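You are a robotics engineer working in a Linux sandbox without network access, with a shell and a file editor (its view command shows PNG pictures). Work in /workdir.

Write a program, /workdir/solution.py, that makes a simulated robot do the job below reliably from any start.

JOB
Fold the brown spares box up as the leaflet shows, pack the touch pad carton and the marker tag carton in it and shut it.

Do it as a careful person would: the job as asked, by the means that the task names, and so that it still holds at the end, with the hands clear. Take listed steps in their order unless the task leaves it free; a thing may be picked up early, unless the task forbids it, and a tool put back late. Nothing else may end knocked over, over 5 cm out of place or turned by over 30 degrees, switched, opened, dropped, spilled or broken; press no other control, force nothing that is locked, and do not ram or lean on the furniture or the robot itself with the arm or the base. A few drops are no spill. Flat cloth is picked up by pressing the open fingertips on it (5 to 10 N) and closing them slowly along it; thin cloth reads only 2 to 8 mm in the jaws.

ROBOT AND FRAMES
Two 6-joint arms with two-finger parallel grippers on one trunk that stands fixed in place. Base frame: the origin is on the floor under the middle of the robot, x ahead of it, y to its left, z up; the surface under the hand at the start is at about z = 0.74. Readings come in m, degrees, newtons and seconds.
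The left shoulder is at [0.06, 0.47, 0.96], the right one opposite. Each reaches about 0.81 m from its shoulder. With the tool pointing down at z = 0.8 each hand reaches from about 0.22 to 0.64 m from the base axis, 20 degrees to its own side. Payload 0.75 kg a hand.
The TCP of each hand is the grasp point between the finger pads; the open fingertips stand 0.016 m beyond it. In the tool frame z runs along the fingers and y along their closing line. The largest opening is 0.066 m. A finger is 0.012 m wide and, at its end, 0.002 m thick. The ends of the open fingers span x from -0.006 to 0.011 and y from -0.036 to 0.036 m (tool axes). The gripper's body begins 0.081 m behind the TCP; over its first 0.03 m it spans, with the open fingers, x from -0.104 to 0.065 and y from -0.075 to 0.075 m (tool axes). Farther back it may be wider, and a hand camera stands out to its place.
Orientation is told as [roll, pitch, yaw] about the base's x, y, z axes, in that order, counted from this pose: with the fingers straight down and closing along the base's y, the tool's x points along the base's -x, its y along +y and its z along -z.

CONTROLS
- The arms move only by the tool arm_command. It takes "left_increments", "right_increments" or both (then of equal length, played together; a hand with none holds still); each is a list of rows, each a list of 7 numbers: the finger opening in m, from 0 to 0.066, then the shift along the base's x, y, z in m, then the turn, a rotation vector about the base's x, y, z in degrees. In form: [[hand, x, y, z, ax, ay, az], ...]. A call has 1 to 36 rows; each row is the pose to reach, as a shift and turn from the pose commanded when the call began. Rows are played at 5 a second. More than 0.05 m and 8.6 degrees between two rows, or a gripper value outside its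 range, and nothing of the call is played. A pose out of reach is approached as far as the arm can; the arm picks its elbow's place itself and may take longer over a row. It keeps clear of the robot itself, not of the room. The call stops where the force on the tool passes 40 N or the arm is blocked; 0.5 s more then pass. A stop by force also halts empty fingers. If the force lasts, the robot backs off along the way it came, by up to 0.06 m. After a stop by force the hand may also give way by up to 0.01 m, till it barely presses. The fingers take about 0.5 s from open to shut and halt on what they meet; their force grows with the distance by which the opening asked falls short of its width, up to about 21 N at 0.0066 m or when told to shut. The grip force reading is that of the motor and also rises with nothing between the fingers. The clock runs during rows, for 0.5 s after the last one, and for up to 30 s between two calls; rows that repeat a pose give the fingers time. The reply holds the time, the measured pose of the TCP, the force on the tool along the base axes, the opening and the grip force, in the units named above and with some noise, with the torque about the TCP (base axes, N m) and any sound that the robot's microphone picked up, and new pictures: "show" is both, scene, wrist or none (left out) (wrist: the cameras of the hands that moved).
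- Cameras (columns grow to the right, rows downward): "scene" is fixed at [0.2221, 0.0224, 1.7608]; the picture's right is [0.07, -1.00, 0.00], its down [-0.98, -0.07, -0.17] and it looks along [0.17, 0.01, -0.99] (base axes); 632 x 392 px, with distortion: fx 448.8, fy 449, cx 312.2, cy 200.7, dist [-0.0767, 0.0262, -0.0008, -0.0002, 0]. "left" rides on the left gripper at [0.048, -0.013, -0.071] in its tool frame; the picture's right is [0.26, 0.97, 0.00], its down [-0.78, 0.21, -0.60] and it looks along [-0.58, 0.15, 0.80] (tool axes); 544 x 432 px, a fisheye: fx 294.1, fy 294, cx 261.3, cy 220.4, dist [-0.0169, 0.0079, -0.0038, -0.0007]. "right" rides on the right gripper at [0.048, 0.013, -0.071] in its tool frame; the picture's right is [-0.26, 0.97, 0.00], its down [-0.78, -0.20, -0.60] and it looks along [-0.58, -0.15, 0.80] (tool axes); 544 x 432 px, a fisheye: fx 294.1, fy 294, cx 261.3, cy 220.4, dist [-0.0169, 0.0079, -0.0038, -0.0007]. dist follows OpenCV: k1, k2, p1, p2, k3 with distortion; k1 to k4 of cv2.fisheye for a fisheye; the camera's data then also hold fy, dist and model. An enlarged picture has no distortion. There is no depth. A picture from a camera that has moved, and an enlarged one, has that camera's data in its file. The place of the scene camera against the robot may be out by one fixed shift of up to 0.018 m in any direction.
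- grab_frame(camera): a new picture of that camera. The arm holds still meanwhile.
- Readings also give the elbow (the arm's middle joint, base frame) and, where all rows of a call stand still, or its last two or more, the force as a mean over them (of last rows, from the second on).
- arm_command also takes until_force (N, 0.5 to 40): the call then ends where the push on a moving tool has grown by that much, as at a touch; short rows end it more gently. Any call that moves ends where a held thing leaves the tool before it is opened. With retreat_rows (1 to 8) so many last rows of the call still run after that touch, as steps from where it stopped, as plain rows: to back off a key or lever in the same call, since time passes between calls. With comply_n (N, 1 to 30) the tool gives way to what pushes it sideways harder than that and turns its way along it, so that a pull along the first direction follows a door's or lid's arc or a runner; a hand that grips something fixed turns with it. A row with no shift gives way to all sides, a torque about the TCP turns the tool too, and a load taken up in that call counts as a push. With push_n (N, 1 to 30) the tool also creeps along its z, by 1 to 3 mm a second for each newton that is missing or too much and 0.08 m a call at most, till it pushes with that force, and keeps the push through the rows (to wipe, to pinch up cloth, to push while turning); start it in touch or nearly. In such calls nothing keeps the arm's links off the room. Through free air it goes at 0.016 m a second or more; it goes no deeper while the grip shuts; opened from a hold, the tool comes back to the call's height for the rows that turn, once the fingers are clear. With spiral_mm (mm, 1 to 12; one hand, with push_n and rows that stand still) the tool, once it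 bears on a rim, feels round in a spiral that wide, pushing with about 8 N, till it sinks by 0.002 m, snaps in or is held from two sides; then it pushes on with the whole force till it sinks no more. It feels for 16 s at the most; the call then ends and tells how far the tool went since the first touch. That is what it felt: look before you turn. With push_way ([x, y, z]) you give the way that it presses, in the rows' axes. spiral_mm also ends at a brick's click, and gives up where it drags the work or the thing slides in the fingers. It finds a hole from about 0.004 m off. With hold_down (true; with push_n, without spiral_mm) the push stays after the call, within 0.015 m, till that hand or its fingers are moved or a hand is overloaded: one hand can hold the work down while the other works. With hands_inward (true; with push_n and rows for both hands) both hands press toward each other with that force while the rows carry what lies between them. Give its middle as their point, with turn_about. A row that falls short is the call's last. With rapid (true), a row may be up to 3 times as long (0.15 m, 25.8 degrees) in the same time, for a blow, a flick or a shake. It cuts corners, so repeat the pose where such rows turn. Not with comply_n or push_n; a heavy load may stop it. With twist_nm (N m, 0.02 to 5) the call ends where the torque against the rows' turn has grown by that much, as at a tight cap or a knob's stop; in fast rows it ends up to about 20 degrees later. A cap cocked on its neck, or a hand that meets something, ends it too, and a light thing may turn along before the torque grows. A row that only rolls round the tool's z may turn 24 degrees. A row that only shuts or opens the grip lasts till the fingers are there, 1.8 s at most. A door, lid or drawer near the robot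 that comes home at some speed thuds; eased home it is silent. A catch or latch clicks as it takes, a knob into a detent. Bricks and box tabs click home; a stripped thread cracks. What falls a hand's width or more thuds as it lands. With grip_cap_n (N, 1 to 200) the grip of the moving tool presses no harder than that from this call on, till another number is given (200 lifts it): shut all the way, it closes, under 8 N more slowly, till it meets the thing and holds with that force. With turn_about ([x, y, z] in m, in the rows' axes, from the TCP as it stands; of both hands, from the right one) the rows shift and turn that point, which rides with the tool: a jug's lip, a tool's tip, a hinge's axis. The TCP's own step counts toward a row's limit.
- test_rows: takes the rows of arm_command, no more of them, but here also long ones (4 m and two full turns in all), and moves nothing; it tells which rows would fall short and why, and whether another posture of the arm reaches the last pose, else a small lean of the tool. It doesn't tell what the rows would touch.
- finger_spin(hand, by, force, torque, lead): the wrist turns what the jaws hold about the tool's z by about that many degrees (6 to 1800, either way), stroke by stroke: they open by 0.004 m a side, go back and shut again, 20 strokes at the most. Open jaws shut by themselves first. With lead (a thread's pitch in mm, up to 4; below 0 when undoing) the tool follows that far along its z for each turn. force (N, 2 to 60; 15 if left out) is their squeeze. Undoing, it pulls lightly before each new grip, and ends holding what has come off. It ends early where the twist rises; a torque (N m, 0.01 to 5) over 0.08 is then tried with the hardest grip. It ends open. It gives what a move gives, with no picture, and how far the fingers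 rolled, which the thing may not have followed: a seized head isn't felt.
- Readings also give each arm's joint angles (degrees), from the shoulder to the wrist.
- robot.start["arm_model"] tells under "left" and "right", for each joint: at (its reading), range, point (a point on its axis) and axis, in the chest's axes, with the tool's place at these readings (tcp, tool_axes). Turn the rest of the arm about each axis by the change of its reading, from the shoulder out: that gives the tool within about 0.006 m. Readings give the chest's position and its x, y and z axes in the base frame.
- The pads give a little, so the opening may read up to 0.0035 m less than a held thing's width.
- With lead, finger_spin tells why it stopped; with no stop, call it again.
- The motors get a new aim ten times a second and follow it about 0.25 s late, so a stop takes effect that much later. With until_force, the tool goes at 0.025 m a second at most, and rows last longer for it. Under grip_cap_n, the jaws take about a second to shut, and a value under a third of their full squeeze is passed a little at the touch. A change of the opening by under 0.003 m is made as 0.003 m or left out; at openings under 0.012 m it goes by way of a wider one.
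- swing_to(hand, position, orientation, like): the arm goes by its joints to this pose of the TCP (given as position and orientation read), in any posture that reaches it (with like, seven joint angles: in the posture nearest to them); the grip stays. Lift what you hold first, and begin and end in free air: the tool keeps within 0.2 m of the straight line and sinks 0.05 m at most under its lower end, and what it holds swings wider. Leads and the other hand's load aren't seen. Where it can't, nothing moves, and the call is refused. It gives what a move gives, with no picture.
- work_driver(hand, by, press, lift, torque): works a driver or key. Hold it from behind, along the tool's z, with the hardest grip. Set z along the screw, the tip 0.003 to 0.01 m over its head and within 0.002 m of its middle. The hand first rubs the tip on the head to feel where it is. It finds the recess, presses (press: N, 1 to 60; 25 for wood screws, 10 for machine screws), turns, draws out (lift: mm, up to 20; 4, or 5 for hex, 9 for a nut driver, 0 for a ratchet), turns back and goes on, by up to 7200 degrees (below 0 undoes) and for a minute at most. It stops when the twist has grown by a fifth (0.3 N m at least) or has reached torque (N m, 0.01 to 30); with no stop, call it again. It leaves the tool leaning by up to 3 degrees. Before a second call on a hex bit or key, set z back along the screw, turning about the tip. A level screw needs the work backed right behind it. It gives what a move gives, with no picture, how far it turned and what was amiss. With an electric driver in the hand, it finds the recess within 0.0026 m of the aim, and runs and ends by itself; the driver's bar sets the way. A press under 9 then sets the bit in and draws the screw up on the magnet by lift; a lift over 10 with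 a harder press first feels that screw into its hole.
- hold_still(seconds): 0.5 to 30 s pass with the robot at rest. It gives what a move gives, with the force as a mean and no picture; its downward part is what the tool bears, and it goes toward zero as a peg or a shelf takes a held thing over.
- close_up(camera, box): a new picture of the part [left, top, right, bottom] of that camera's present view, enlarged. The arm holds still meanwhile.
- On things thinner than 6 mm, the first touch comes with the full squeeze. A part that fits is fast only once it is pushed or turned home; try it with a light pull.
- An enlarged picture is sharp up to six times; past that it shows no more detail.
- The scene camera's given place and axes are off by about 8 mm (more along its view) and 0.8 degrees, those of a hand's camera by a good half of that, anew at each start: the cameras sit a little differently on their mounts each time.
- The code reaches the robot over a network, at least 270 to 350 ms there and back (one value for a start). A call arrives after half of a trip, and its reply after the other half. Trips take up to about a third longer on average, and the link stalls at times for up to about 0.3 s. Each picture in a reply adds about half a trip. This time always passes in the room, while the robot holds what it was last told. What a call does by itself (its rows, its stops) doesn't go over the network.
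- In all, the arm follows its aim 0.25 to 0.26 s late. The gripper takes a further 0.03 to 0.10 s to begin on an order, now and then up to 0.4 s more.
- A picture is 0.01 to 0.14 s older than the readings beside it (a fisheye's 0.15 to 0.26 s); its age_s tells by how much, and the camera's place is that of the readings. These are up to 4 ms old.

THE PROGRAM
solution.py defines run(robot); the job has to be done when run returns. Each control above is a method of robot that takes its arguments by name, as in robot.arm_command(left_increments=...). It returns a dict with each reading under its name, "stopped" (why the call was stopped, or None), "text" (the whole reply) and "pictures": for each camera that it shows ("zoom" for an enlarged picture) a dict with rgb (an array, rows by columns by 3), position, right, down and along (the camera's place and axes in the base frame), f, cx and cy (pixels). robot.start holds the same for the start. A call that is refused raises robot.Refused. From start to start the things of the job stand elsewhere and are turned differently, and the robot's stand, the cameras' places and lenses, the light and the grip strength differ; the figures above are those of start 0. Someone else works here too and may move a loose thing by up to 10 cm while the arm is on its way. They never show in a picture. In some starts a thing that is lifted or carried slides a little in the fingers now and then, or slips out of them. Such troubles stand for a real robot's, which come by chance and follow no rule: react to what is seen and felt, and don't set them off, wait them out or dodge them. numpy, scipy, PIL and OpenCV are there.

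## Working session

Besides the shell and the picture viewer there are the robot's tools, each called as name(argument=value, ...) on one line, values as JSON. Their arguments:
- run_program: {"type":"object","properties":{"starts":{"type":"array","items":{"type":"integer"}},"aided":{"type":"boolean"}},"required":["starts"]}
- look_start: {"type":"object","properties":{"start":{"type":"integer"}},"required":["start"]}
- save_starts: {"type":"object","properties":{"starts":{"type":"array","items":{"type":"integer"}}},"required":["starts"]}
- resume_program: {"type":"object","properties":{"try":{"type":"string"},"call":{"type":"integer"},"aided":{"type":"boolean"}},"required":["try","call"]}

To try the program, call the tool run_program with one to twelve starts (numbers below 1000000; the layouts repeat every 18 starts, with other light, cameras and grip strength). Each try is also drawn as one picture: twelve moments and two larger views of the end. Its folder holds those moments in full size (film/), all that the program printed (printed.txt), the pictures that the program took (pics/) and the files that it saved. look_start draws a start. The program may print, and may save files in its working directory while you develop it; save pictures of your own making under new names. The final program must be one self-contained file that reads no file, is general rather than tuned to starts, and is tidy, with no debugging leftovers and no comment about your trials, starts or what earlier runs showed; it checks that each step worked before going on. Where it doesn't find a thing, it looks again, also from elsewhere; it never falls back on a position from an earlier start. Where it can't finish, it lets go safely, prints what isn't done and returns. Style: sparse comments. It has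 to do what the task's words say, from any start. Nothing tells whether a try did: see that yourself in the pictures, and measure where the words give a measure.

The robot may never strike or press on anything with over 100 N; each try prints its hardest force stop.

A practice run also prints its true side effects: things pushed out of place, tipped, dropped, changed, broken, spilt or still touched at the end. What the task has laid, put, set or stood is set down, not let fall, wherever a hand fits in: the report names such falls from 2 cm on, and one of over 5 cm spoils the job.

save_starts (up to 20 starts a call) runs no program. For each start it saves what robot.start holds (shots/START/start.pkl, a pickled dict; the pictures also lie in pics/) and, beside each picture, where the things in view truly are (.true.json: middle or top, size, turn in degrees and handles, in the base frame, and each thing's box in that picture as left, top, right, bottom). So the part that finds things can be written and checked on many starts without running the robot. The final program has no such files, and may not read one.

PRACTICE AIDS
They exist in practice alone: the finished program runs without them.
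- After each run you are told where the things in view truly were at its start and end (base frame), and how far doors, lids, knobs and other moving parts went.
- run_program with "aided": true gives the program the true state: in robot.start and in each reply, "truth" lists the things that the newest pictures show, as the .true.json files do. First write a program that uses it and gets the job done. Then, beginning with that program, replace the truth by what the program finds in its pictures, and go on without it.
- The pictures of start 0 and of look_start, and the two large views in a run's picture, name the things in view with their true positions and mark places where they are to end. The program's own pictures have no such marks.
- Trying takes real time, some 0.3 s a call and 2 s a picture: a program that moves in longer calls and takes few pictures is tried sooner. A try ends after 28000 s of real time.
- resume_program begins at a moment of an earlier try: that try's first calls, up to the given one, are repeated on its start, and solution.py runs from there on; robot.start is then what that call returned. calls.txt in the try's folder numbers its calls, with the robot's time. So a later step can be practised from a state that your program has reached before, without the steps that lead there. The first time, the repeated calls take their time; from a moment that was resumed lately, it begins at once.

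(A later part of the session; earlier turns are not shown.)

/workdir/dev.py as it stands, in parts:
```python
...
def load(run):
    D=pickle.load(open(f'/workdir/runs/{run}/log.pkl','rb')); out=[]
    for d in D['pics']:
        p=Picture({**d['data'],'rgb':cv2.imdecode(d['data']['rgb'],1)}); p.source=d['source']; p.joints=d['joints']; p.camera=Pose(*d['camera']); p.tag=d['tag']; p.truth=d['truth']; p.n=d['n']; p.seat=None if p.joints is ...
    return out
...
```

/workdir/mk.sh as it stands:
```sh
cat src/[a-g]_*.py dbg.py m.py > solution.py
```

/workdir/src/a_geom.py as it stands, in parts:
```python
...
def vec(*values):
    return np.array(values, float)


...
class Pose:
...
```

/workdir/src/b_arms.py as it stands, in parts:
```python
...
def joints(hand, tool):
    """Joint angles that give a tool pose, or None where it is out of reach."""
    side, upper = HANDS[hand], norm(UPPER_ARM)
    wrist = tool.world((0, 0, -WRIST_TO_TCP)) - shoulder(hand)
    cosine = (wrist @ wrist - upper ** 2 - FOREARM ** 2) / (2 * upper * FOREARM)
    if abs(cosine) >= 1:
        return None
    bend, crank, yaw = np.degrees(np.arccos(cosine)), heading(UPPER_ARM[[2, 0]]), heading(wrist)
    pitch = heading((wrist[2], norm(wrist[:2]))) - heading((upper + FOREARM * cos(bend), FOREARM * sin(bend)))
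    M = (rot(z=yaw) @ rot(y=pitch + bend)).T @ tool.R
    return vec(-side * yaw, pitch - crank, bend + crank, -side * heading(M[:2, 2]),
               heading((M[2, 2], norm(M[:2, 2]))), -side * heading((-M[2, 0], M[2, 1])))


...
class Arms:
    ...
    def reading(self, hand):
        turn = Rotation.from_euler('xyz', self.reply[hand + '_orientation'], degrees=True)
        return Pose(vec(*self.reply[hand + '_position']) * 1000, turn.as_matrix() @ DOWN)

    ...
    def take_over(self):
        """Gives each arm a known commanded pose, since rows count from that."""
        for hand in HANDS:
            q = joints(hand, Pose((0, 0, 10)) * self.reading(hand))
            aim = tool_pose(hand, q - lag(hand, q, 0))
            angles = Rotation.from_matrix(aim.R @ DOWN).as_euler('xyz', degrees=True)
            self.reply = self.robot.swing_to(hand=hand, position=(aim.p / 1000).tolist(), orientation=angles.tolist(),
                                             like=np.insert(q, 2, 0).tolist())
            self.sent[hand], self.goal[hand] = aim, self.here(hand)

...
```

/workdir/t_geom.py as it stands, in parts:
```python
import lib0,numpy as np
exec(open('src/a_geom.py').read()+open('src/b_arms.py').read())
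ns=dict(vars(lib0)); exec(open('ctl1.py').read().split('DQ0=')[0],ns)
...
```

```bash
cd /workdir && cat dbg.py m.py dev.py dry.py st4.py; ls runs | tail -5
```

```text
# ---- development only ----
import pickle, os
np.set_printoptions(precision=1, suppress=True, linewidth=200)
SHORT={'left side':'near side','right side':'far side','left front ear':'near front ear','right front ear':'far front ear','left back ear':'near back ear','right back ear':'far back ear','front wall':'front wall','wall top':'wall top','inner wall':'inner wall','back wall':'back wall','lid':'lid','left lid wing':'near wing','right lid wing':'far wing','lid flap':'flap'}
ABBR={'near side':'Ns','far side':'Fs','near front ear':'NF','far front ear':'FF','near back ear':'NB','far back ear':'FB','front wall':'fw','wall top':'wt','inner wall':'iw','back wall':'bw','lid':'lid','near wing':'Nw','far wing':'Fw','flap':'fl'}
MID={'far side':(110.6,0),'near side':(-110.6,0),'far front ear':(110.6,-118),'near front ear':(-110.6,-118),'far back ear':(110,115.6),'near back ear':(-110,115.6),'front wall':(0,-115.6),'wall top':(0,-143),'inner wall':(0,-170),'back wall':(0,115.6),'lid':(0,226.2),'flap':(0,332.5)}
def true_state(truth,old={}):
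    T={t['name']:t for t in truth or []}; b=T.get('brown spares box')
    if not b: return None,{}
    a={v:T['brown spares box '+k]['now'] for k,v in SHORT.items() if 'brown spares box '+k in T}; C={v:vec(*T['brown spares box '+k]['centre'])*1e3 for k,v in SHORT.items() if 'brown spares box '+k in T}
    c0=vec(*b['centre'])*1e3
    if 'lid' in a and 'back wall' not in a:
        c=C['lid']-c0; v=complex(c@vec(-sin(b['yaw']),cos(b['yaw']),0)-91.6,c[2])/(48.1+86.5*np.exp(1j*np.radians(a['lid']))); a['back wall']=float(np.degrees(np.angle(v)))
    F=panels(Pose(),a); P=[vec(0,0)]; Q=[c0[:2]]
    def known(k): return k=='floor' or (k in a and known(CREASES[k][0]))
    for k in MID:
        if k in C and known(k): P.append(F[k].world((*MID[k],1.5))[:2]); Q.append(C[k][:2])
    P=np.array(P)@[1,1j]; Q=np.array(Q)@[1,1j]
    z=((Q-Q.mean())*np.conj(P-P.mean())).sum()+1e4*np.exp(1j*np.radians(b['yaw'])); z/=abs(z); c=Q.mean()-z*P.mean()
    return Pose.on_table(c.real,c.imag,np.degrees(np.angle(z))),a
def xyz(P): return vec(*P.p[:2],heading(P.R[:,0]))
def short(a): return ' '.join('%s=%.0f'%(ABBR[k],a[k]) for k in ABBR if abs(a.get(k,0))>1.5)
class Spy:
    def __init__(s,robot): s.r=robot; s.start=robot.start; s.Refused=robot.Refused; s.n=RESUME['n'] if RESUME else 0; s.truth=robot.start.get('truth'); s.time=robot.start['time']; s.angles=dict(RESUME['job'][1]) if RESUME else {}; s.last={}
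    def __getattr__(s,k):
        def f(**kw):
            r=getattr(s.r,k)(**kw); s.n+=1; s.truth=r.get('truth') or s.truth; s.time=r.get('time',s.time)
            s.angles.update(true_state(r.get('truth'))[1])
            if TRACE and k!='close_up': trace(s,k,kw,r)
            if r.get('stopped'): print('  #%d STOP'%s.n,r['stopped'][:90])
            if 'heard' in r['text']: print('  #%d'%s.n,re.findall('heard:.*',r['text']))
            return r
        return f
PICS=[]; STATES={}; TAG=['']
_develop=Eyes.develop
def develop(self,source,data):
    p=_develop(self,source,data)
    if not DRY: PICS.append(dict(tag=TAG[0],n=self.robot.n,source=source,data={**data,'rgb':cv2.imencode('.png',data['rgb'])[1]},joints=getattr(p,'joints',None),camera=(p.camera.p,p.camera.R),truth=self.robot.truth,angles=dict(self.robot.angles),gauge=(GAUGE[0].p,GAUGE[0].R),belief=((JOB[0].box.p,JOB[0].box.R),dict(JOB[0].folds))))
    return p
Eyes.develop=develop
DRY=False; RESUME=None; TRACE=True; JOB=[None]; GAUGE=[Pose()]; LINES=[]
def trace(s,k,kw,r):
    j=JOB[0]; P,a=true_state(r.get('truth'))
    if DRY or not j or P is None: return
    B=GAUGE[0]*P; t='#%d t%.0f %s %s'%(s.n,s.time,TAG[0],xyz(B)); old=j.arms.reply; j.arms.reply=r
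    for h in HANDS:
        if h+'_increments' in kw: t+=' %s%s o%.1f F%s'%(h[0].upper(),B.local(j.arms.tip(h)),j.arms.gap(h),np.round(vec(*r[h+'_contact_force'])@B.R).astype(int))
    j.arms.reply=old; b=[x for x in r['truth'] if x['name']=='brown spares box'][0]
    LINES.append(t+(' tilt%.0f'%b['tilt'] if b['tilt']>0.8 else '')+' '+short({k:v for k,v in a.items() if abs(v-s.last.get(k,0))>1 and not s.last.update({k:v})}))
def save_state(j,name):
    A=j.arms; STATES[name]=dict(n=j.eyes.robot.n,job=((j.box.p,j.box.R),dict(j.folds),j.things),error=A.error,mount=j.eyes.mount,moving=dict(A.moving),gauge=(GAUGE[0].p,GAUGE[0].R),
        sent={h:(P.p,P.R) for h,P in A.sent.items()},goal={h:vars(w) for h,w in A.goal.items()},heard=A.heard)
def load_state(j):
    S=RESUME; A=j.arms; j.box,j.folds,j.things=Pose(*S['job'][0]),dict(S['job'][1]),S['job'][2]; A.error,j.eyes.mount,A.moving,A.heard=S['error'],S['mount'],S['moving'],S['heard']; GAUGE[0]=Pose(*S['gauge'])
    A.sent={h:Pose(*v) for h,v in S['sent'].items()}; A.goal={h:Way(**v) for h,v in S['goal'].items()}
def use_truth(j,pictures=None):
    if DRY: return
    j.box=GAUGE[0]*true_state(j.eyes.robot.truth)[0]; j.folds.update(j.eyes.robot.angles)

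_run=run
def run(robot):
    try: main(Spy(robot))
    finally:
        if not DRY: pickle.dump(dict(pics=PICS,states=STATES),open('log.pkl','wb')); open('trace.txt','w').write('\n'.join(LINES))
Job.measure=use_truth
def main(robot):
    j=JOB[0]=Job(robot)
    steps=[('drag',j.drag),('drag2',j.drag)]
    for sx in (1,-1): steps+=[('prise%+d'%sx,lambda sx=sx:j.prise_side(sx)),('side%+d'%sx,lambda sx=sx:j.raise_side(sx))]
    steps+=[('ear%+d%+d'%e,lambda e=e:j.fold_ear(*e)) for e in ((1,1),(1,-1),(-1,1),(-1,-1))]
    steps+=[('front',j.roll_front),('seat',j.seat_front),('back',j.raise_back),('wing+1',lambda:j.fold_wing(1)),('wing-1',lambda:j.fold_wing(-1)),('flap',j.fold_flap)]
    if RESUME: load_state(j); steps=steps[[n for n,_ in steps].index(RESUME['name']):]
    else:
        j.arms.take_over(); TAG[0]='cal'; j.find_blank()
        if not DRY: GAUGE[0]=j.box*true_state(robot.truth)[0].inverse(); print('things',len(j.things))
    for name,act in steps:
        save_state(j,name); TAG[0]=name
        if name=='drag2' and norm(j.box.p-WORK_PLACE.p)<7 and abs(xyz(j.box)[2])<2: continue
        act(); TAG[0]=name+'.'; j.survey(); print(name,'#%d'%robot.n,xyz(j.box),short(j.folds))
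"offline helpers"
import pickle,json,os,sys,time,glob
for _f in sorted(glob.glob('/workdir/src/[a-g]_*.py')): exec(compile(open(_f).read(),_f,'exec'))
np.set_printoptions(precision=2,suppress=True,linewidth=200)
TRUE={int(k):v for k,v in json.load(open('/workdir/true_pose.json')).items()} if isinstance(json.load(open('/workdir/true_pose.json')),dict) else json.load(open('/workdir/true_pose.json'))
def xyz(P): return vec(*P.p[:2],heading(P.R[:,0]))
def draw(pic,contours=(),scale=1):
    v=cv2.resize(cv2.cvtColor(pic.data['rgb'],cv2.COLOR_RGB2BGR),None,fx=scale,fy=scale,interpolation=cv2.INTER_CUBIC)
    for c in contours:
        for p,f,s in zip(c.pixels,c.found,c.shift): cv2.circle(v,tuple(((p+.5)*scale).astype(int)),1,((0,255,0) if abs(s)<1 else (0,255,255)) if f else (0,0,255),-1)
    return v
def sheet(V,cols,out='/workdir/v/a.png',scale=1):
    from mont import mont; mont(V,out,cols,scale)
exec(open('/workdir/dbg.py').read().split('class Spy')[0])
def load(run):
    D=pickle.load(open(f'/workdir/runs/{run}/log.pkl','rb')); out=[]
    for d in D['pics']:
        p=Picture({**d['data'],'rgb':cv2.imdecode(d['data']['rgb'],1)}); p.source=d['source']; p.joints=d['joints']; p.camera=Pose(*d['camera']); p.tag=d['tag']; p.truth=d['truth']; p.n=d['n']; p.seat=None if p.joints is None else tool_pose(p.source,p.joints).inverse()*p.given; out.append(p)
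    return out
class FakeArms: 
    def __init__(s): s.error={h:np.zeros(14) for h in HANDS}
"kinematic dry run with clearance checks: python dry.py layout..."
import sys,pickle,json,io,contextlib,traceback,itertools
import lib0
cn=dict(vars(lib0)); exec(open('box0.py').read(),cn); exec(open('coll.py').read(),cn)
ns={}; exec(compile(open('solution.py').read(),'solution.py','exec'),ns); globals().update({k:v for k,v in ns.items() if not k.startswith('__')}); ns['DRY']=True
Hull,_box,hdist=cn['Hull'],cn['_box'],cn['hdist']; I=(np.eye(3),np.zeros(3))
TRUE=json.load(open('true_pose.json'))
def obstacles(st):
    T={x['name']:x for x in json.load(open(f'shots/{st}/pics/000_scene.true.json'))['things']}; O={}
    for k in('touch pad carton','marker tag carton'):
        s=vec(*T[k]['size'])*500; O[k[:6]]=(Hull(_box((-s[0],s[0]),(-s[1],s[1]),(-s[2],s[2]))),(rot(z=T[k]['yaw']),vec(*T[k]['centre'])*1e3))
    b={9:(.5,-.42),14:(.72,-.1)}.get(st) or T['tennis ball']['centre']; u=np.random.default_rng(0).normal(size=(60,3)); O['ball']=(Hull(unit(u)*35,20),(np.eye(3),vec(b[0]*1e3,b[1]*1e3,777)))
    L=[(665,165,740),(425,517,740),(779,246,1002),(541,598,1002),(900,330,740)] if st==14 else [(640,-150,740),(640,350,740),(782,-150,1002),(782,350,1002),(950,0,740)]
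    O['leaflet']=(Hull(np.array(L,float),20),I); return O
class Mock:
    class Refused(Exception): pass
    def __init__(s,st):
        s.start=pickle.load(open(f'shots/{st}/start.pkl','rb')); s.start['truth']=json.load(open(f'shots/{st}/pics/000_scene.true.json'))['things']; s.r=dict(s.start,stopped=None,text=''); s.c={}; s.r['pictures']['zoom']=s.r['pictures']['scene']
    def put(s,h,P,o=None):
        s.r=dict(s.r); s.r[h+'_position']=list(P.p/1e3); s.r[h+'_orientation']=list(Rotation.from_matrix(P.R@DOWN).as_euler('xyz',degrees=True)); s.c[h]=P
        if o is not None: s.r[h+'_opening']=o if o>0 or s.r[h+'_opening']<0.05 else 0.06
    def arm_command(s,**k):
        for h in HANDS:
            rows=k.get(h+'_increments')
            if not rows: continue
            assert len(rows)<=36; P=last=s.c[h]
            for r in rows:
                N=Pose(P.p+vec(*r[1:4])*1e3,rot(*r[4:])@P.R); assert norm(N.p-last.p)<=50 and norm(rotvec(N.R@last.R.T))<=8.6 and 0<=r[0]<=0.066; last=N; s.put(h,N,r[0])
        return s.r
    def swing_to(s,hand,position,orientation,like=None): s.put(hand,Pose(vec(*position)*1e3,Rotation.from_euler('xyz',orientation,degrees=True).as_matrix()@DOWN)); return s.r
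    def grab_frame(s,**k): return s.r
    close_up=hold_still=grab_frame
go0=Arms.go; SEEN={}; CUR={}
OLD={'near side':'Ls','far side':'Rs','near front ear':'LF','far front ear':'RF','near back ear':'LB','far back ear':'RB','front wall':'fw','wall top':'wt','inner wall':'iw','back wall':'bw','lid':'lid','near wing':'Lw','far wing':'Rw','flap':'fl'}
def go(g,ways,**k):
    path=g.path(ways); cur=dict(g.goal); bad={}; last={}
    for i,row in enumerate(path):
        cur.update(row)
        for h,w in row.items():
            q=joints(h,w.tool())
            if q is None: bad[h[0],'REACH']=0; continue
            if q[1]>65 or q[4]<14 or abs(q[5])>170 or abs(q[3])>170 or q[4]>121 or (h in last and abs(q-last[h]).max()>20): bad[h[0],'JOINT']=str(q.round())
            last[h]=q
        if i%3 and i<len(path)-1: continue
        G={h:cn['gripper'](h,w.tool().p/1e3,w.R,max(w.opening,2*abs(w.spot[1]))/1e3) for h,w in cur.items()}; job=CUR.get('job')
        D=cn['clearance'](G,(job.box.p/1e3,job.box.R,{OLD[k]:v for k,v in job.folds.items()}) if job and any(w.free for own in ways.values() for w in own) and not any(w.free is False for own in ways.values() for w in own[:1]) and i<free_rows(g,ways) else None)
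        for h,gr in G.items():
            for kk,(a,T) in gr.items():
                for n,(b,U) in OBS.items(): D[h[0]+':'+kk,n]=hdist(a,T,b,U)
        for kk,d in D.items():
            if d<(-3 if kk[0][2:4] in('f+','f-') and kk[1]=='table' else 8): bad[kk]=min(round(d),bad.get(kk,99))
    if bad:
        f=[x for x in traceback.extract_stack() if x.filename=='solution.py' and x.name not in('go','from_hands','approach')][-1]; t='  %s:%d '%(f.name,f.lineno)+' '.join('%s-%s:%s'%(*k,v) for k,v in bad.items())
        if t not in SEEN: SEEN[t]=1; print(st,t,file=sys.stderr)
    go0(g,ways,**k)
def free_rows(g,ways):
    n=max(max([i+1 for i,w in enumerate(own) if w.free],default=0) for own in ways.values()); return len(g.path({h:own[:n] for h,own in ways.items()}))
Arms.go=go
init0=Job.__init__
def init(s,r): init0(s,r); CUR['job']=s
Job.__init__=init
def adjust(s,blank,pictures): s.contours=[]; t=TRUE[st]; return Pose.on_table(t[0]*1e3,t[1]*1e3,t[2])
Eyes.adjust=adjust
def sc(pic,c):
    T={x['name']:x for x in json.load(open(f'shots/{st}/pics/000_scene.true.json'))['things']}[c.name]; return Pose.on_table(T['centre'][0]*1e3,T['centre'][1]*1e3,T['yaw'])
ns['search_carton']=sc
for st in map(int,sys.argv[1:]):
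    OBS=obstacles(st); ns['OBS']=OBS; m=Mock(st)
    with contextlib.redirect_stdout(io.StringIO()): ns['run'](m)
print('dry done')
def ease(h,p,R):
    q=ik(h,p-R[:,2]*0.016,R)
    return -99 if q is None else min(64-q[1],q[4]-18,118-q[4],(165-abs(q[5]))/2,(165-abs(q[3]))/2,150-q[2])
def fetch(g,name):
    t=[t for t in g.r['truth'] if t['name']==name][0]; p=A(*t['centre'][:2],0.758); d=p-A(0.06,-0.47,0.758); r=np.linalg.norm(d); d/=r
    R=frame(d*np.tan(np.radians(32))-A(0,0,1),np.cross([0,0,1],d)); q=p-d*(r-0.53)
    g.go({'right':[W(p+A(0,0,.05),R,0,joint=True),W(p+A(0,0,.012),R,0),W(p,R,0,F=(0,0,-5),step=4),W(q,R,0,F=A(0,0,-5)-2*d,step=8),W(q+A(0,0,.06),R,0)]},cap=200)
    print('fetched',[(t['centre'],t['yaw']) for t in g.r['truth'] if t['name']==name])
def pack(g,name,x):
    t=[t for t in g.r['truth'] if t['name']==name][0]; P=g.box(); C=Fr(A(*t['centre'][:2],0.74),rv([0,0,t['yaw']])); opts=[]
    for turn in (0,180):
        for flip in (1,-1):
            for pitch in (20,26,32,38):
                R=rv([pitch,0,0])@frame([0,0,-1],[flip,0,0]); D=C.turned(turn)
                opts.append((min(min(ease('right',f((xx,0,z),R,0).p,f.B@R) for f,xx in ((D,0),(P,x)) for z in (5,90)),8)-pitch/10,turn,flip,pitch,R,D))
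    e,turn,flip,pitch,R,D=max(opts,key=lambda o:o[0]); print(name,e,turn,flip,pitch)
    g.go({'right':[D((0,0,90),R,66,joint=True),D((0,0,40),R,66),D((0,0,6),R,66,step=8),D((0,0,6),R,0,wait=5)]},cap=14); g.rep('grasp',['right'],[])
    w=g.gap('right')
    g.go({'right':[D((0,0,85),R,0,step=12),P((x,0,85),R,0,joint=True),P((x,0,30),R,0,step=10),P((x,0,8.5),R,0,step=4,wait=1)]}); g.rep('lowered',['right'],[])
    g.go({'right':[P((x,0,8.5),R,w+6,wait=3),P((x,0,40),R,w+6,step=8),P((x,0,100),R,w+6)]}); g.rep('placed',['right'],[])
    print([(np.round(P.local(A(*t['centre']))),t['yaw']) for t in g.r['truth'] if 'carton' in t['name']])
def hook(P,dy,dz,**k): return P((0,-86.5+dy,52+dz),rv([55,0,0])@R0,12,1,**k)
def shut(g):
    P=g.box(); a0=angles(g.r); hold=lambda *a,**k:grip_front(P,*a,**k); K=['bw','lid','fl','Lw','Rw']
    def push(bw,lid,s,lean,op=56,**k):
        R,t=frames(dict(bw=bw,lid=lid))['lid']; return P(R@A(0,139.7+s,-0.5)+t,rv([-lean,0,0])@R0,op,-1,**k)
    g.go({'right':[hook(P,-30,50,joint=True),hook(P,-12,10)],'left':[P((0,400,150),rv([-62,0,0])@R0,56,-1,joint=True),P((0,370,125),rv([-62,0,0])@R0,56,-1)]},cap=200)
    g.go({'right':[hook(P,0,5,step=5),hook(P,0,0,F=(0,0,-12),step=3)],'left':[push(30,0,160,62,step=12)]})
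    g.go({'left':[push(b,0,np.interp(b,[40,50,65,80,90],[160,150,120,75,45]),62,step=12) for b in (40,45,50,57,65,72,80,85,90)]}); g.rep('upright',['left'],K)
    for ls in ((10,20,30,38),(46,),(54,),(62,)):
        g.go({'left':[push(90,l,42,np.interp(l,[0,60],[62,45]),step=4,F=A(0,-np.cos(np.radians(l)),-np.sin(np.radians(l)))*min(2+l/5,5)) for l in ls]}); g.rep('lid%d'%ls[-1],['left'],K)
def tuck(g):
    P=g.box(); K=['bw','lid','fl','Lw','Rw']; hold=lambda *a,**k:grip_front(P,*a,**k)
    def stop(fy=0,**k):
        R,t=frames(dict(bw=90,lid=62))['lid']; p=R@A(0,139.7+42,-0.5)+t
        return P(p,rv([-45,0,0])@R0,56,-1,F=(0,-1-fy,-5),jump=False,**k)
    g.go({'left':[stop()]}); g.go({'right':[hook(P,0,3,step=3),hook(P,-45,10,step=10)]}); g.rep('backed',['left'],K)
    lean=55; RF=rv([lean,0,0])@R0; u=A(0,np.cos(np.radians(lean)),np.sin(np.radians(lean)))
    def fork(phi,f,out=0,extra=0,force=0,r=24,**k):
        F=frames(dict(bw=90,lid=90-phi,fl=f)); p=F['fl'][0]@A(0,312.8+r,0)+F['fl'][1]; n=-F['lid'][0][:,2]
        op=((F['lid'][0]@A(0,300,0)+F['lid'][1]-p)@n)/(u@n)
        return P(p,RF,op+extra,-1,depth=-out,F=(0,force,-1),jump=False,**k)
    a=angles(g.r); phi=min(180-a.get('bw',90)-a.get('lid',62),36); f0=a.get('fl',44)
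    g.go({'right':[fork(phi,f0,40,14),fork(phi,f0,12,14,step=10),fork(phi,f0,0,8,step=4)]}); g.rep('fork',['right'],K)
    for ps in (((phi,f0+12),(25,75)),((23,90),(20,103)),((14,103),),((8,103),)):
        g.go({'right':[fork(p,f,0,1,force=min((f-f0)/5,9),step=4) for p,f in ps],'left':[stop(min((f-f0)/5,9)) for p,f in ps]}); g.rep('tuck%d,%d'%ps[-1],['left','right'],K)
    g.go({'right':[fork(8,96,0,1,step=3),fork(8,96,30,1,step=6)],'left':[stop(0)]}); g.rep('left in',[],K)
    top=lambda z,**k:P((0,-60,z),rv([25,0,0])@R0,0,**k)
    g.go({'right':[fork(14,96,40,1),top(110),top(80),top(52,step=5,F=(0,0,-8)),top(51,F=(0,0,-15),wait=3)]}); g.rep('pressed',['right'],K)
    g.go({'right':[top(56),top(110)],'left':[g.up('left',0),P((0,130,110),rv([-45,0,0])@R0,50)]}); g.rep('shut')
036_start0
037_start0
039_start0
039_start14
039_start7
```

```bash
cd /workdir && python - <<'E'
from dev import *
for st in sorted(map(int,os.listdir('shots'))):
    S=pickle.load(open(f'shots/{st}/start.pkl','rb'))
    print(st,S['left_position'],S['left_joint angles'],S['right_position'],S['right_joint angles'])
E
```

```text
0 [0.2721, 0.0954, 1.0561] [60.4, 14.7, 0.0, 71.3, 0.2, 94.8, 60.1] [0.3732, -0.1848, 0.9809] [42.3, 14.3, 0.0, 86.3, 0.1, 80.3, 42.0]
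1 [0.3501, 0.036, 1.0256] [56.2, 38.6, 0.0, 38.4, 0.1, 104.2, 55.9] [0.3756, -0.3467, 1.019] [21.4, -2.8, 0.0, 101.2, 0.0, 82.4, 21.2]
2 [0.3513, 0.0248, 1.0086] [56.8, 40.9, 0.0, 37.4, 0.0, 102.6, 56.4] [0.3781, -0.2705, 1.0527] [32.1, 3.7, 0.0, 86.9, 0.0, 90.3, 32.0]
3 [0.3456, 0.0689, 1.0085] [54.5, 28.6, 0.0, 58.9, 0.0, 93.5, 54.2] [0.3551, -0.2193, 1.0114] [40.4, 6.5, 0.0, 91.3, 0.0, 83.1, 40.1]
4 [0.2887, 0.0045, 1.0589] [63.8, 42.3, 0.0, 24.9, 0.0, 113.9, 63.5] [0.3559, -0.388, 1.0414] [15.4, -9.2, 0.0, 103.9, 0.1, 86.1, 15.4]
5 [0.286, 0.0371, 1.0474] [62.4, 28.7, 0.0, 51.1, 0.0, 101.2, 62.1] [0.3458, -0.2898, 0.9773] [32.2, -1.3, 0.0, 107.6, 0.1, 74.5, 32.0]
6 [0.2864, 0.0329, 1.0381] [62.6, 29.4, 0.0, 51.8, 0.0, 99.9, 62.3] [0.3922, -0.2949, 1.0047] [27.8, 4.5, 0.0, 95.1, 0.0, 81.2, 27.6]
7 [0.3499, 0.0381, 0.98] [56.1, 35.8, 0.0, 52.1, 0.0, 93.2, 55.8] [0.3709, -0.2741, 0.9827] [32.2, 3.9, 0.0, 100.2, 0.0, 76.8, 32.0]
8 [0.2872, 0.0205, 1.049] [63.2, 33.5, 0.0, 42.7, 0.1, 104.7, 62.8] [0.3395, -0.2434, 1.0436] [39.0, 0.6, 0.0, 92.4, 0.0, 87.7, 39.0]
9 [0.3514, 0.0082, 0.9659] [57.7, 44.1, 0.0, 39.9, 0.1, 97.1, 57.4] [0.3284, -0.2585, 1.0531] [38.2, -2.9, 0.0, 94.7, 0.0, 88.8, 38.2]
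10 [0.3327, 0.1158, 0.9822] [52.4, 18.8, 0.0, 79.4, 0.1, 82.7, 52.0] [0.3673, -0.1962, 0.9806] [41.6, 12.1, 0.0, 89.6, 0.1, 79.2, 41.4]
11 [0.3515, 0.0185, 0.9974] [57.1, 42.4, 0.0, 36.8, 0.0, 101.8, 56.8] [0.3654, -0.3713, 1.0341] [17.9, -6.5, 0.0, 102.4, 0.0, 84.9, 17.7]
12 [0.286, 0.0393, 1.0734] [62.3, 30.0, 0.0, 43.9, 0.0, 107.0, 62.0] [0.4644, -0.3576, 0.9921] [15.5, 13.2, 0.0, 85.7, 0.0, 82.0, 15.4]
13 [0.2778, 0.0783, 1.0657] [60.9, 19.1, 0.0, 63.1, 0.1, 98.9, 60.6] [0.3064, -0.1764, 1.0676] [49.9, 5.1, 0.0, 82.2, 0.2, 93.4, 49.7]
14 [0.3848, 0.1608, 0.9815] [43.6, 19.1, 0.0, 79.0, 0.0, 82.8, 43.3] [0.3209, -0.1468, 1.0534] [51.1, 11.5, 0.0, 76.4, 0.0, 93.0, 50.8]
15 [0.2842, 0.048, 1.0616] [62.0, 26.4, 0.0, 52.2, 0.0, 102.4, 61.7] [0.4183, -0.2654, 1.0219] [29.8, 11.2, 0.0, 82.8, -0.1, 86.9, 29.6]
16 [0.2854, 0.0425, 1.0617] [62.2, 28.0, 0.0, 49.5, 0.0, 103.4, 61.9] [0.4294, -0.3839, 1.0241] [13.2, 4.7, 0.0, 91.1, -0.1, 85.1, 13.0]
17 [0.2882, 0.0142, 1.0604] [63.4, 37.5, 0.0, 33.4, 0.1, 110.2, 63.1] [0.3883, -0.3106, 1.0761] [25.9, 1.7, 0.0, 84.9, 0.1, 94.2, 25.7]
18 [0.3355, 0.106, 0.9751] [52.8, 20.9, 0.0, 77.5, 0.2, 82.5, 52.5] [0.3448, -0.2352, 1.0554] [39.5, 2.4, 0.0, 88.0, 0.1, 90.4, 39.4]
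37 [0.2863, 0.0299, 1.0494] [62.7, 30.8, 0.0, 47.2, 0.1, 103.0, 62.4] [0.3653, -0.3422, 0.9829] [22.8, -2.8, 0.0, 108.3, -0.1, 75.3, 22.5]
56 [0.3448, 0.0727, 1.0217] [54.4, 27.8, 0.0, 57.6, 0.0, 95.5, 54.1] [0.4389, -0.4051, 1.0706] [9.8, 5.5, 0.0, 81.2, 0.0, 94.1, 9.6]
75 [0.2828, 0.0564, 1.0565] [61.7, 24.1, 0.0, 57.0, 0.1, 99.9, 61.4] [0.3952, -0.2726, 1.011] [30.6, 6.9, 0.0, 90.8, -0.1, 83.2, 30.3]
94 [0.3496, 0.041, 0.9685] [56.0, 35.1, 0.0, 55.5, 0.0, 90.5, 55.7] [0.3659, -0.38, 1.0145] [16.4, -6.4, 0.0, 106.1, 0.1, 81.0, 16.2]
113 [0.3426, 0.0819, 0.9976] [53.9, 25.6, 0.0, 65.8, 0.0, 89.5, 53.7] [0.3209, -0.2669, 1.0542] [37.8, -4.9, 0.0, 96.9, 0.2, 88.8, 37.7]
140 [0.3331, 0.1164, 0.9794] [52.3, 18.8, 0.0, 79.9, 0.0, 82.2, 52.1] [0.3276, -0.1303, 1.037] [51.7, 15.1, 0.0, 74.5, 0.0, 91.3, 51.5]
1013 [0.2786, 0.0762, 1.0495] [61.0, 19.1, 0.0, 66.0, 0.0, 95.8, 60.7] [0.364, -0.2951, 0.9919] [29.9, 0.4, 0.0, 102.7, 0.1, 77.8, 29.6]
2012 [0.3322, 0.1196, 1.0064] [52.2, 17.7, 0.0, 76.5, 0.0, 86.8, 52.0] [0.3303, -0.1232, 0.9951] [52.1, 17.0, 0.0, 79.7, 0.0, 84.2, 51.8]
3002 [0.3701, 0.1936, 1.0255] [41.7, 11.6, 0.0, 81.5, 0.0, 87.7, 41.5] [0.3212, -0.7196, 0.9982] [-43.7, 2.7, 0.0, 98.7, -0.1, 80.4, -43.6]
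```

```bash
cd /workdir && python - <<'E'
import re
s=open('src/b_arms.py').read()
s=s.replace("""    if abs(cosine) >= 1:
        return None
    bend, crank, yaw = np.degrees(np.arccos(cosine)), heading""","""    if abs(cosine) > 1.002:
        return None
    bend, crank, yaw = np.degrees(np.arccos(np.clip(cosine, -1, 1))), heading""")
s=s.replace("q = joints(hand, Pose((0, 0, 10)) * self.reading(hand))","q = joints(hand, self.reading(hand)) + vec(0, -2, 1, 0, 0, 0)")
open('src/b_arms.py','w').write(s)
E
sh mk.sh && time python dry.py 3 4 5 6 7 8 2>&1 | cut -c1-200
```

```text
3   prise_side:827 l:cam-r:d405:7
3   roll_front:942 r:rail-touch :8
3   roll_front:943 r:rail-touch :8
5   roll_front:942 r:rail-touch :7
5   roll_front:943 r:rail-touch :7
dry done
real	1m10.294s
user	1m10.430s
sys	0m0.600s
```

run_program(starts=[4,7], aided=true)

```text
start 4: the program crashed; ended at 455 s after 111 calls; force stops 0; side effects: none; picture: runs/040_start4/film.png
truly, at the start (base frame, m): brown spares box middle [0.466, -0.054, 0.741], turned 3.0 degrees; touch pad carton middle [0.294, -0.288, 0.749], turned -1.0 degrees; brown spares box inside top [0.466, -0.052, 0.743], turned 3.0 degrees; marker tag carton middle [0.435, -0.336, 0.749], turned -111.0 degrees; tennis ball middle [0.367, -0.452, 0.777], turned -96.0 degrees; small black dish middle [0.367, -0.452, 0.75], turned -96.0 degrees; brown spares box left back ear middle [0.351, 0.056, 0.741], turned to 0.0 degrees (shut 90.0, open 0.0); brown spares box left side middle [0.356, -0.059, 0.741], turned to 0.0 degrees (shut 90.0, open 0.0); brown spares box left lid wing middle [0.355, 0.171, 0.741], turned to 0.0 degrees (shut 90.0, open 0.0); brown spares box inner wall middle [0.474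, -0.224, 0.741], turned to 0.0 degrees (shut 90.0, open 0.0); brown spares box back wall middle [0.461, 0.062, 0.741], turned to -0.0 degrees (shut 90.0, open 0.0); brown spares box left front ear middle [0.361, -0.176, 0.741], turned to -0.0 degrees (shut 90.0, open 0.0); brown spares box wall top middle [0.473, -0.197, 0.741], turned to -0.0 degrees (shut 90.0, open 0.0); brown spares box front wall middle [0.471, -0.169, 0.741], turned to -0.0 degrees (shut 90.0, open 0.0); brown spares box lid middle [0.456, 0.172, 0.741], turned to 0.0 degrees (shut 90.0, open 0.0); brown spares box right back ear middle [0.571, 0.066, 0.741], turned to 0.0 degrees (shut 90.0, open 0.0)
truly, at the end (base frame, m): brown spares box middle [0.406, 0.088, 0.742], turned 6.0 degrees; touch pad carton middle [0.294, -0.288, 0.749], turned -1.0 degrees; brown spares box inside top [0.406, 0.089, 0.743], turned 6.0 degrees; marker tag carton middle [0.435, -0.336, 0.749], turned -111.0 degrees; brown spares box inner wall middle [0.42, -0.048, 0.782], turned to 33.5 degrees (shut 90.0, open 0.0); brown spares box left front ear middle [0.356, -0.011, 0.768], turned to 81.3 degrees (shut 90.0, open 0.0); brown spares box wall top middle [0.421, -0.051, 0.755], turned to 54.6 degrees (shut 90.0, open 0.0); brown spares box front wall middle [0.418, -0.027, 0.747], turned to 12.6 degrees (shut 90.0, open 0.0); brown spares box right front ear middle [0.472, 0.005, 0.765], turned to 88.3 degrees (shut 90.0, open 0.0); brown spares box left back ear middle [0.335, 0.17, 0.768], turned to 87.2 degrees (shut 90.0, open 0.0); brown spares box left side middle [0.318, 0.078, 0.766], turned to 84.2 degrees (shut 90.0, open 0.0); brown spares box right back ear middle [0.456, 0.183, 0.766], turned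 to 87.9 degrees (shut 90.0, open 0.0); brown spares box back wall middle [0.394, 0.203, 0.742], turned to -0.2 degrees (shut 90.0, open 0.0); brown spares box right side middle [0.492, 0.097, 0.766], turned to 90.1 degrees (shut 90.0, open 0.0); brown spares box lid middle [0.382, 0.313, 0.741], turned to 0.2 degrees (shut 90.0, open 0.0); brown spares box left lid wing middle [0.282, 0.305, 0.742], turned to 0.6 degrees (shut 90.0, open 0.0)
truly, parts that move: brown spares box left back ear turns from 90 (shut) to 0 (open) degrees: 0 at the start, -19.2 to 150.1 on the way, 87.2 at the end; brown spares box left side turns from 90 (shut) to 0 (open) degrees: 0 at the start, 0 to 143.1 on the way, 84.2 at the end; brown spares box left lid wing turns from 90 (shut) to 0 (open) degrees: 0 at the start, 0 to 0.7 on the way, 0.6 at the end; brown spares box inner wall turns from 90 (shut) to 0 (open) degrees: 0 at the start, 0 to 110.6 on the way, 33.5 at the end; brown spares box back wall turns from 90 (shut) to 0 (open) degrees: -0 at the start, -0.3 to 12.7 on the way, -0.2 at the end; brown spares box left front ear turns from 90 (shut) to 0 (open) degrees: -0 at the start, -19.2 to 151.1 on the way, 81.3 at the end; brown spares box wall top turns from 90 (shut) to 0 (open) degrees: -0 at the start, -0 to 97.7 on the way, 54.6 at the end; brown spares box front wall turns from 90 (shut) to 0 (open) degrees: -0 at the start, -0 to 90 on the way, 12.6 at the end
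 #21 [406.6  32.9   2.9] 
prise+1 #30 [403.9  32.4   2.7] Fs=26
side+1 #40 [400.2  32.3   4. ] Fs=92 FF=-37 FB=-37
prise-1 #49 [405.1  29.9   4.8] Ns=25 Fs=92 FF=-37 FB=-37
side-1 #58 [405.  31.   5.] Ns=84 Fs=92 NF=-6 FF=-37 NB=-6 FB=-37
ear+1+1 #65 [402.2  31.    5.5] Ns=84 Fs=87 NF=-6 FF=-28 NB=-6 FB=88
ear+1-1 #72 [401.9  31.    4.9] Ns=84 Fs=87 NF=-6 FF=89 NB=-6 FB=88
ear-1+1 #79 [403.5  29.3   2.8] Ns=84 Fs=87 NF=-6 FF=89 NB=88 FB=88
ear-1-1 #86 [408.   32.5   5.2] Ns=84 Fs=87 NF=88 FF=89 NB=88 FB=88
front #98 [409.2  35.1   6.5] Ns=86 Fs=90 NF=88 FF=89 NB=88 FB=88 fw=51 wt=54 iw=62
seat #101 [409.2  35.    6.5] Ns=86 Fs=90 NF=89 FF=89 NB=88 FB=88 fw=51 wt=54 iw=62
back #111 [403.9  86.    6.2] Ns=84 Fs=90 NF=81 FF=88 NB=87 FB=88 fw=13 wt=55 iw=34
Traceback (most recent call last):
  File "solution.py", line 1088, in run
    try: main(Spy(robot))
         ~~~~^^^^^^^^^^^^
  File "solution.py", line 1105, in main
    act(); TAG[0]=name+'.'; j.survey(); print(name,'#%d'%robot.n,xyz(j.box),short(j.folds))
    ~~~^^
  File "solution.py", line 1097, in <lambda>
    steps+=[('front',j.roll_front),('seat',j.seat_front),('back',j.raise_back),('wing+1',lambda:j.fold_wing(1)),('wing-1',lambda:j.fold_wing(-1)),('flap',j.fold_flap)]
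                                                                                                ~~~~~~~~~~~^^^
  File "solution.py", line 994, in fold_wing
    self.approach({'right': [hold(110, 44, free=True), hold(75, 44)], 'left': [grip(start, 60, 100, free=True), grip(start, 60, 60)]})
    ~~~~~~~~~~~~~^^^^^^^^^^^^^^^^^^^^^^^^^^^^^^^^^^^^^^^^^^^^^^^^^^^^^^^^^^^^^^^^^^^^^^^^^^^^^^^^^^^^^^^^^^^^^^^^^^^^^^^^^^^^^^^^^^^^^
  File "solution.py", line 786, in approach
    pictures = self.eyes.from_hands(ways, cap=200)
  File "solution.py", line 665, in from_hands
    self.arms.go({hand: [*own[:-1], replace(own[-1], wait=2)] for hand, own in ways.items()}, show=True, **options)
    ~~~~~~~~~~~~^^^^^^^^^^^^^^^^^^^^^^^^^^^^^^^^^^^^^^^^^^^^^^^^^^^^^^^^^^^^^^^^^^^^^^^^^^^^^^^^^^^^^^^^^^^^^^^^^^^
  File "solution.py", line 329, in go
    todo = self.aims(self.path(ways))
  File "solution.py", line 292, in aims
    raise Trouble(f'a pose is out of the {hand} arm\'s reach')
<run_path>.Trouble: a pose is out of the left arm's reach

start 7: the program ran to its end; ended at 549 s after 133 calls; force stops 0; side effects: none; picture: runs/040_start7/film.png
truly, at the start (base frame, m): brown spares box middle [0.479, 0.037, 0.741], turned -5.0 degrees; touch pad carton middle [0.389, -0.313, 0.749], turned -165.0 degrees; brown spares box inside top [0.48, 0.039, 0.743], turned -5.0 degrees; marker tag carton middle [0.63, -0.271, 0.749], turned 64.0 degrees; brown spares box left side middle [0.369, 0.048, 0.741], turned to 0.0 degrees (shut 90.0, open 0.0); brown spares box left front ear middle [0.358, -0.069, 0.741], turned to -0.0 degrees (shut 90.0, open 0.0); brown spares box left back ear middle [0.381, 0.163, 0.741], turned to 0.0 degrees (shut 90.0, open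 0.0); brown spares box inner wall middle [0.463, -0.132, 0.741], turned to 0.0 degrees (shut 90.0, open 0.0); brown spares box front wall middle [0.468, -0.078, 0.741], turned to -0.0 degrees (shut 90.0, open 0.0); brown spares box back wall middle [0.491, 0.153, 0.741], turned to -0.0 degrees (shut 90.0, open 0.0); brown spares box wall top middle [0.466, -0.105, 0.741], turned to -0.0 degrees (shut 90.0, open 0.0); tennis ball middle [0.569, -0.391, 0.777], turned -105.0 degrees; small black dish middle [0.569, -0.391, 0.75], turned -105.0 degrees; brown spares box left lid wing middle [0.401, 0.276, 0.741], turned to 0.0 degrees (shut 90.0, open 0.0); brown spares box right side middle [0.59, 0.027, 0.741], turned to 0.0 degrees (shut 90.0, open 0.0); brown spares box right front ear middle [0.578, -0.09, 0.741], turned to -0.0 degrees (shut 90.0, open 0.0)
truly, at the end (base frame, m): brown spares box middle [0.424, 0.048, 0.741], turned 3.0 degrees; touch pad carton middle [0.389, -0.313, 0.749], turned -165.0 degrees; brown spares box inside top [0.424, 0.05, 0.743], turned 3.0 degrees; marker tag carton middle [0.63, -0.271, 0.749], turned 64.0 degrees; brown spares box lid flap middle [0.41, 0.318, 0.894], turned to 45.7 degrees (shut 90.0, open 0.0); brown spares box wall top middle [0.429, -0.04, 0.79], turned to 80.2 degrees (shut 90.0, open 0.0); brown spares box left lid wing middle [0.33, 0.233, 0.84], turned to 84.3 degrees (shut 90.0, open 0.0); brown spares box lid middle [0.413, 0.247, 0.823], turned to -0.3 degrees (shut 90.0, open 0.0); brown spares box left front ear middle [0.372, -0.044, 0.766], turned to 89.6 degrees (shut 90.0, open 0.0); brown spares box inner wall middle [0.429, -0.037, 0.767], turned to 98.9 degrees (shut 90.0, open 0.0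); brown spares box front wall middle [0.429, -0.044, 0.766], turned to 89.5 degrees (shut 90.0, open 0.0); brown spares box right lid wing middle [0.498, 0.243, 0.84], turned to 84.5 degrees (shut 90.0, open 0.0); brown spares box right front ear middle [0.487, -0.037, 0.766], turned to 89.6 degrees (shut 90.0, open 0.0); brown spares box left side middle [0.338, 0.043, 0.766], turned to 89.6 degrees (shut 90.0, open 0.0); brown spares box right side middle [0.511, 0.053, 0.766], turned to 89.7 degrees (shut 90.0, open 0.0); brown spares box left back ear middle [0.36, 0.134, 0.766], turned to 87.8 degrees (shut 90.0, open 0.0)
truly, parts that move: brown spares box left side turns from 90 (shut) to 0 (open) degrees: 0 at the start, -4.6 to 149.7 on the way, 89.6 at the end; brown spares box left front ear turns from 90 (shut) to 0 (open) degrees: -0 at the start, -40.1 to 150 on the way, 89.6 at the end; brown spares box left back ear turns from 90 (shut) to 0 (open) degrees: 0 at the start, -40 to 150.8 on the way, 87.8 at the end; brown spares box inner wall turns from 90 (shut) to 0 (open) degrees: 0 at the start, 0 to 109 on the way, 98.9 at the end; brown spares box front wall turns from 90 (shut) to 0 (open) degrees: -0 at the start, -0 to 90.5 on the way, 89.5 at the end; brown spares box back wall turns from 90 (shut) to 0 (open) degrees: -0 at the start, -2.4 to 90.5 on the way, 38.8 at the end; brown spares box wall top turns from 90 (shut) to 0 (open) degrees: -0 at the start, -0 to 98.1 on the way, 80.2 at the end; brown spares box left lid wing turns from 90 (shut) to 0 (open) degrees: 0 at the start, 0 to 143.9 on the way, 84.3 at the end
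things 40
drag #18 [411.7  36.9  -1.1] 
drag2 #21 [402.2  36.   -0.3] 
prise+1 #30 [401.1  36.7  -0.3] Fs=23
side+1 #40 [398.4  36.2   0.4] Fs=93 FF=-38 FB=-38
prise-1 #49 [404.1  33.4   0.8] Ns=24 Fs=93 FF=-38 FB=-38
side-1 #59 [402.5  35.7   1. ] Ns=88 Fs=93 NF=-18 FF=-38 NB=-18 FB=-38
ear+1+1 #66 [402.9  35.3   2.6] Ns=88 Fs=87 NF=-18 FF=-30 NB=-18 FB=88
ear+1-1 #73 [404.5  36.4   1.3] Ns=88 Fs=87 NF=-18 FF=88 NB=-18 FB=86
ear-1+1 #80 [409.2  35.   -0.1] Ns=87 Fs=87 NF=-18 FF=88 NB=88 FB=86
ear-1-1 #87 [414.4  37.8   2.3] Ns=87 Fs=87 NF=88 FF=88 NB=88 FB=86
front #99 [420.   40.    4.2] Ns=90 Fs=90 NF=90 FF=90 NB=88 FB=86 fw=90 wt=70 iw=108
seat #102 [420.5  40.7   4.4] Ns=90 Fs=90 NF=90 FF=90 NB=88 FB=86 fw=90 wt=70 iw=108
  #107 ['heard: click, click']
back #112 [422.   42.3   4.2] Ns=90 Fs=90 NF=90 FF=90 NB=88 FB=88 fw=90 wt=79 iw=100 bw=39 lid=2
wing+1 #120 [422.1  46.1   4.4] Ns=90 Fs=90 NF=90 FF=90 NB=88 FB=88 fw=90 wt=80 iw=99 bw=40 Fw=85 fl=-7
wing-1 #127 [423.5  48.4   3.8] Ns=90 Fs=90 NF=90 FF=90 NB=88 FB=88 fw=90 wt=80 iw=99 bw=39 lid=-2 Nw=84 Fw=85 fl=-6
flap #133 [423.9  51.6   3.7] Ns=90 Fs=90 NF=90 FF=90 NB=88 FB=88 fw=90 wt=80 iw=99 bw=37 Nw=84 Fw=84 fl=46
```

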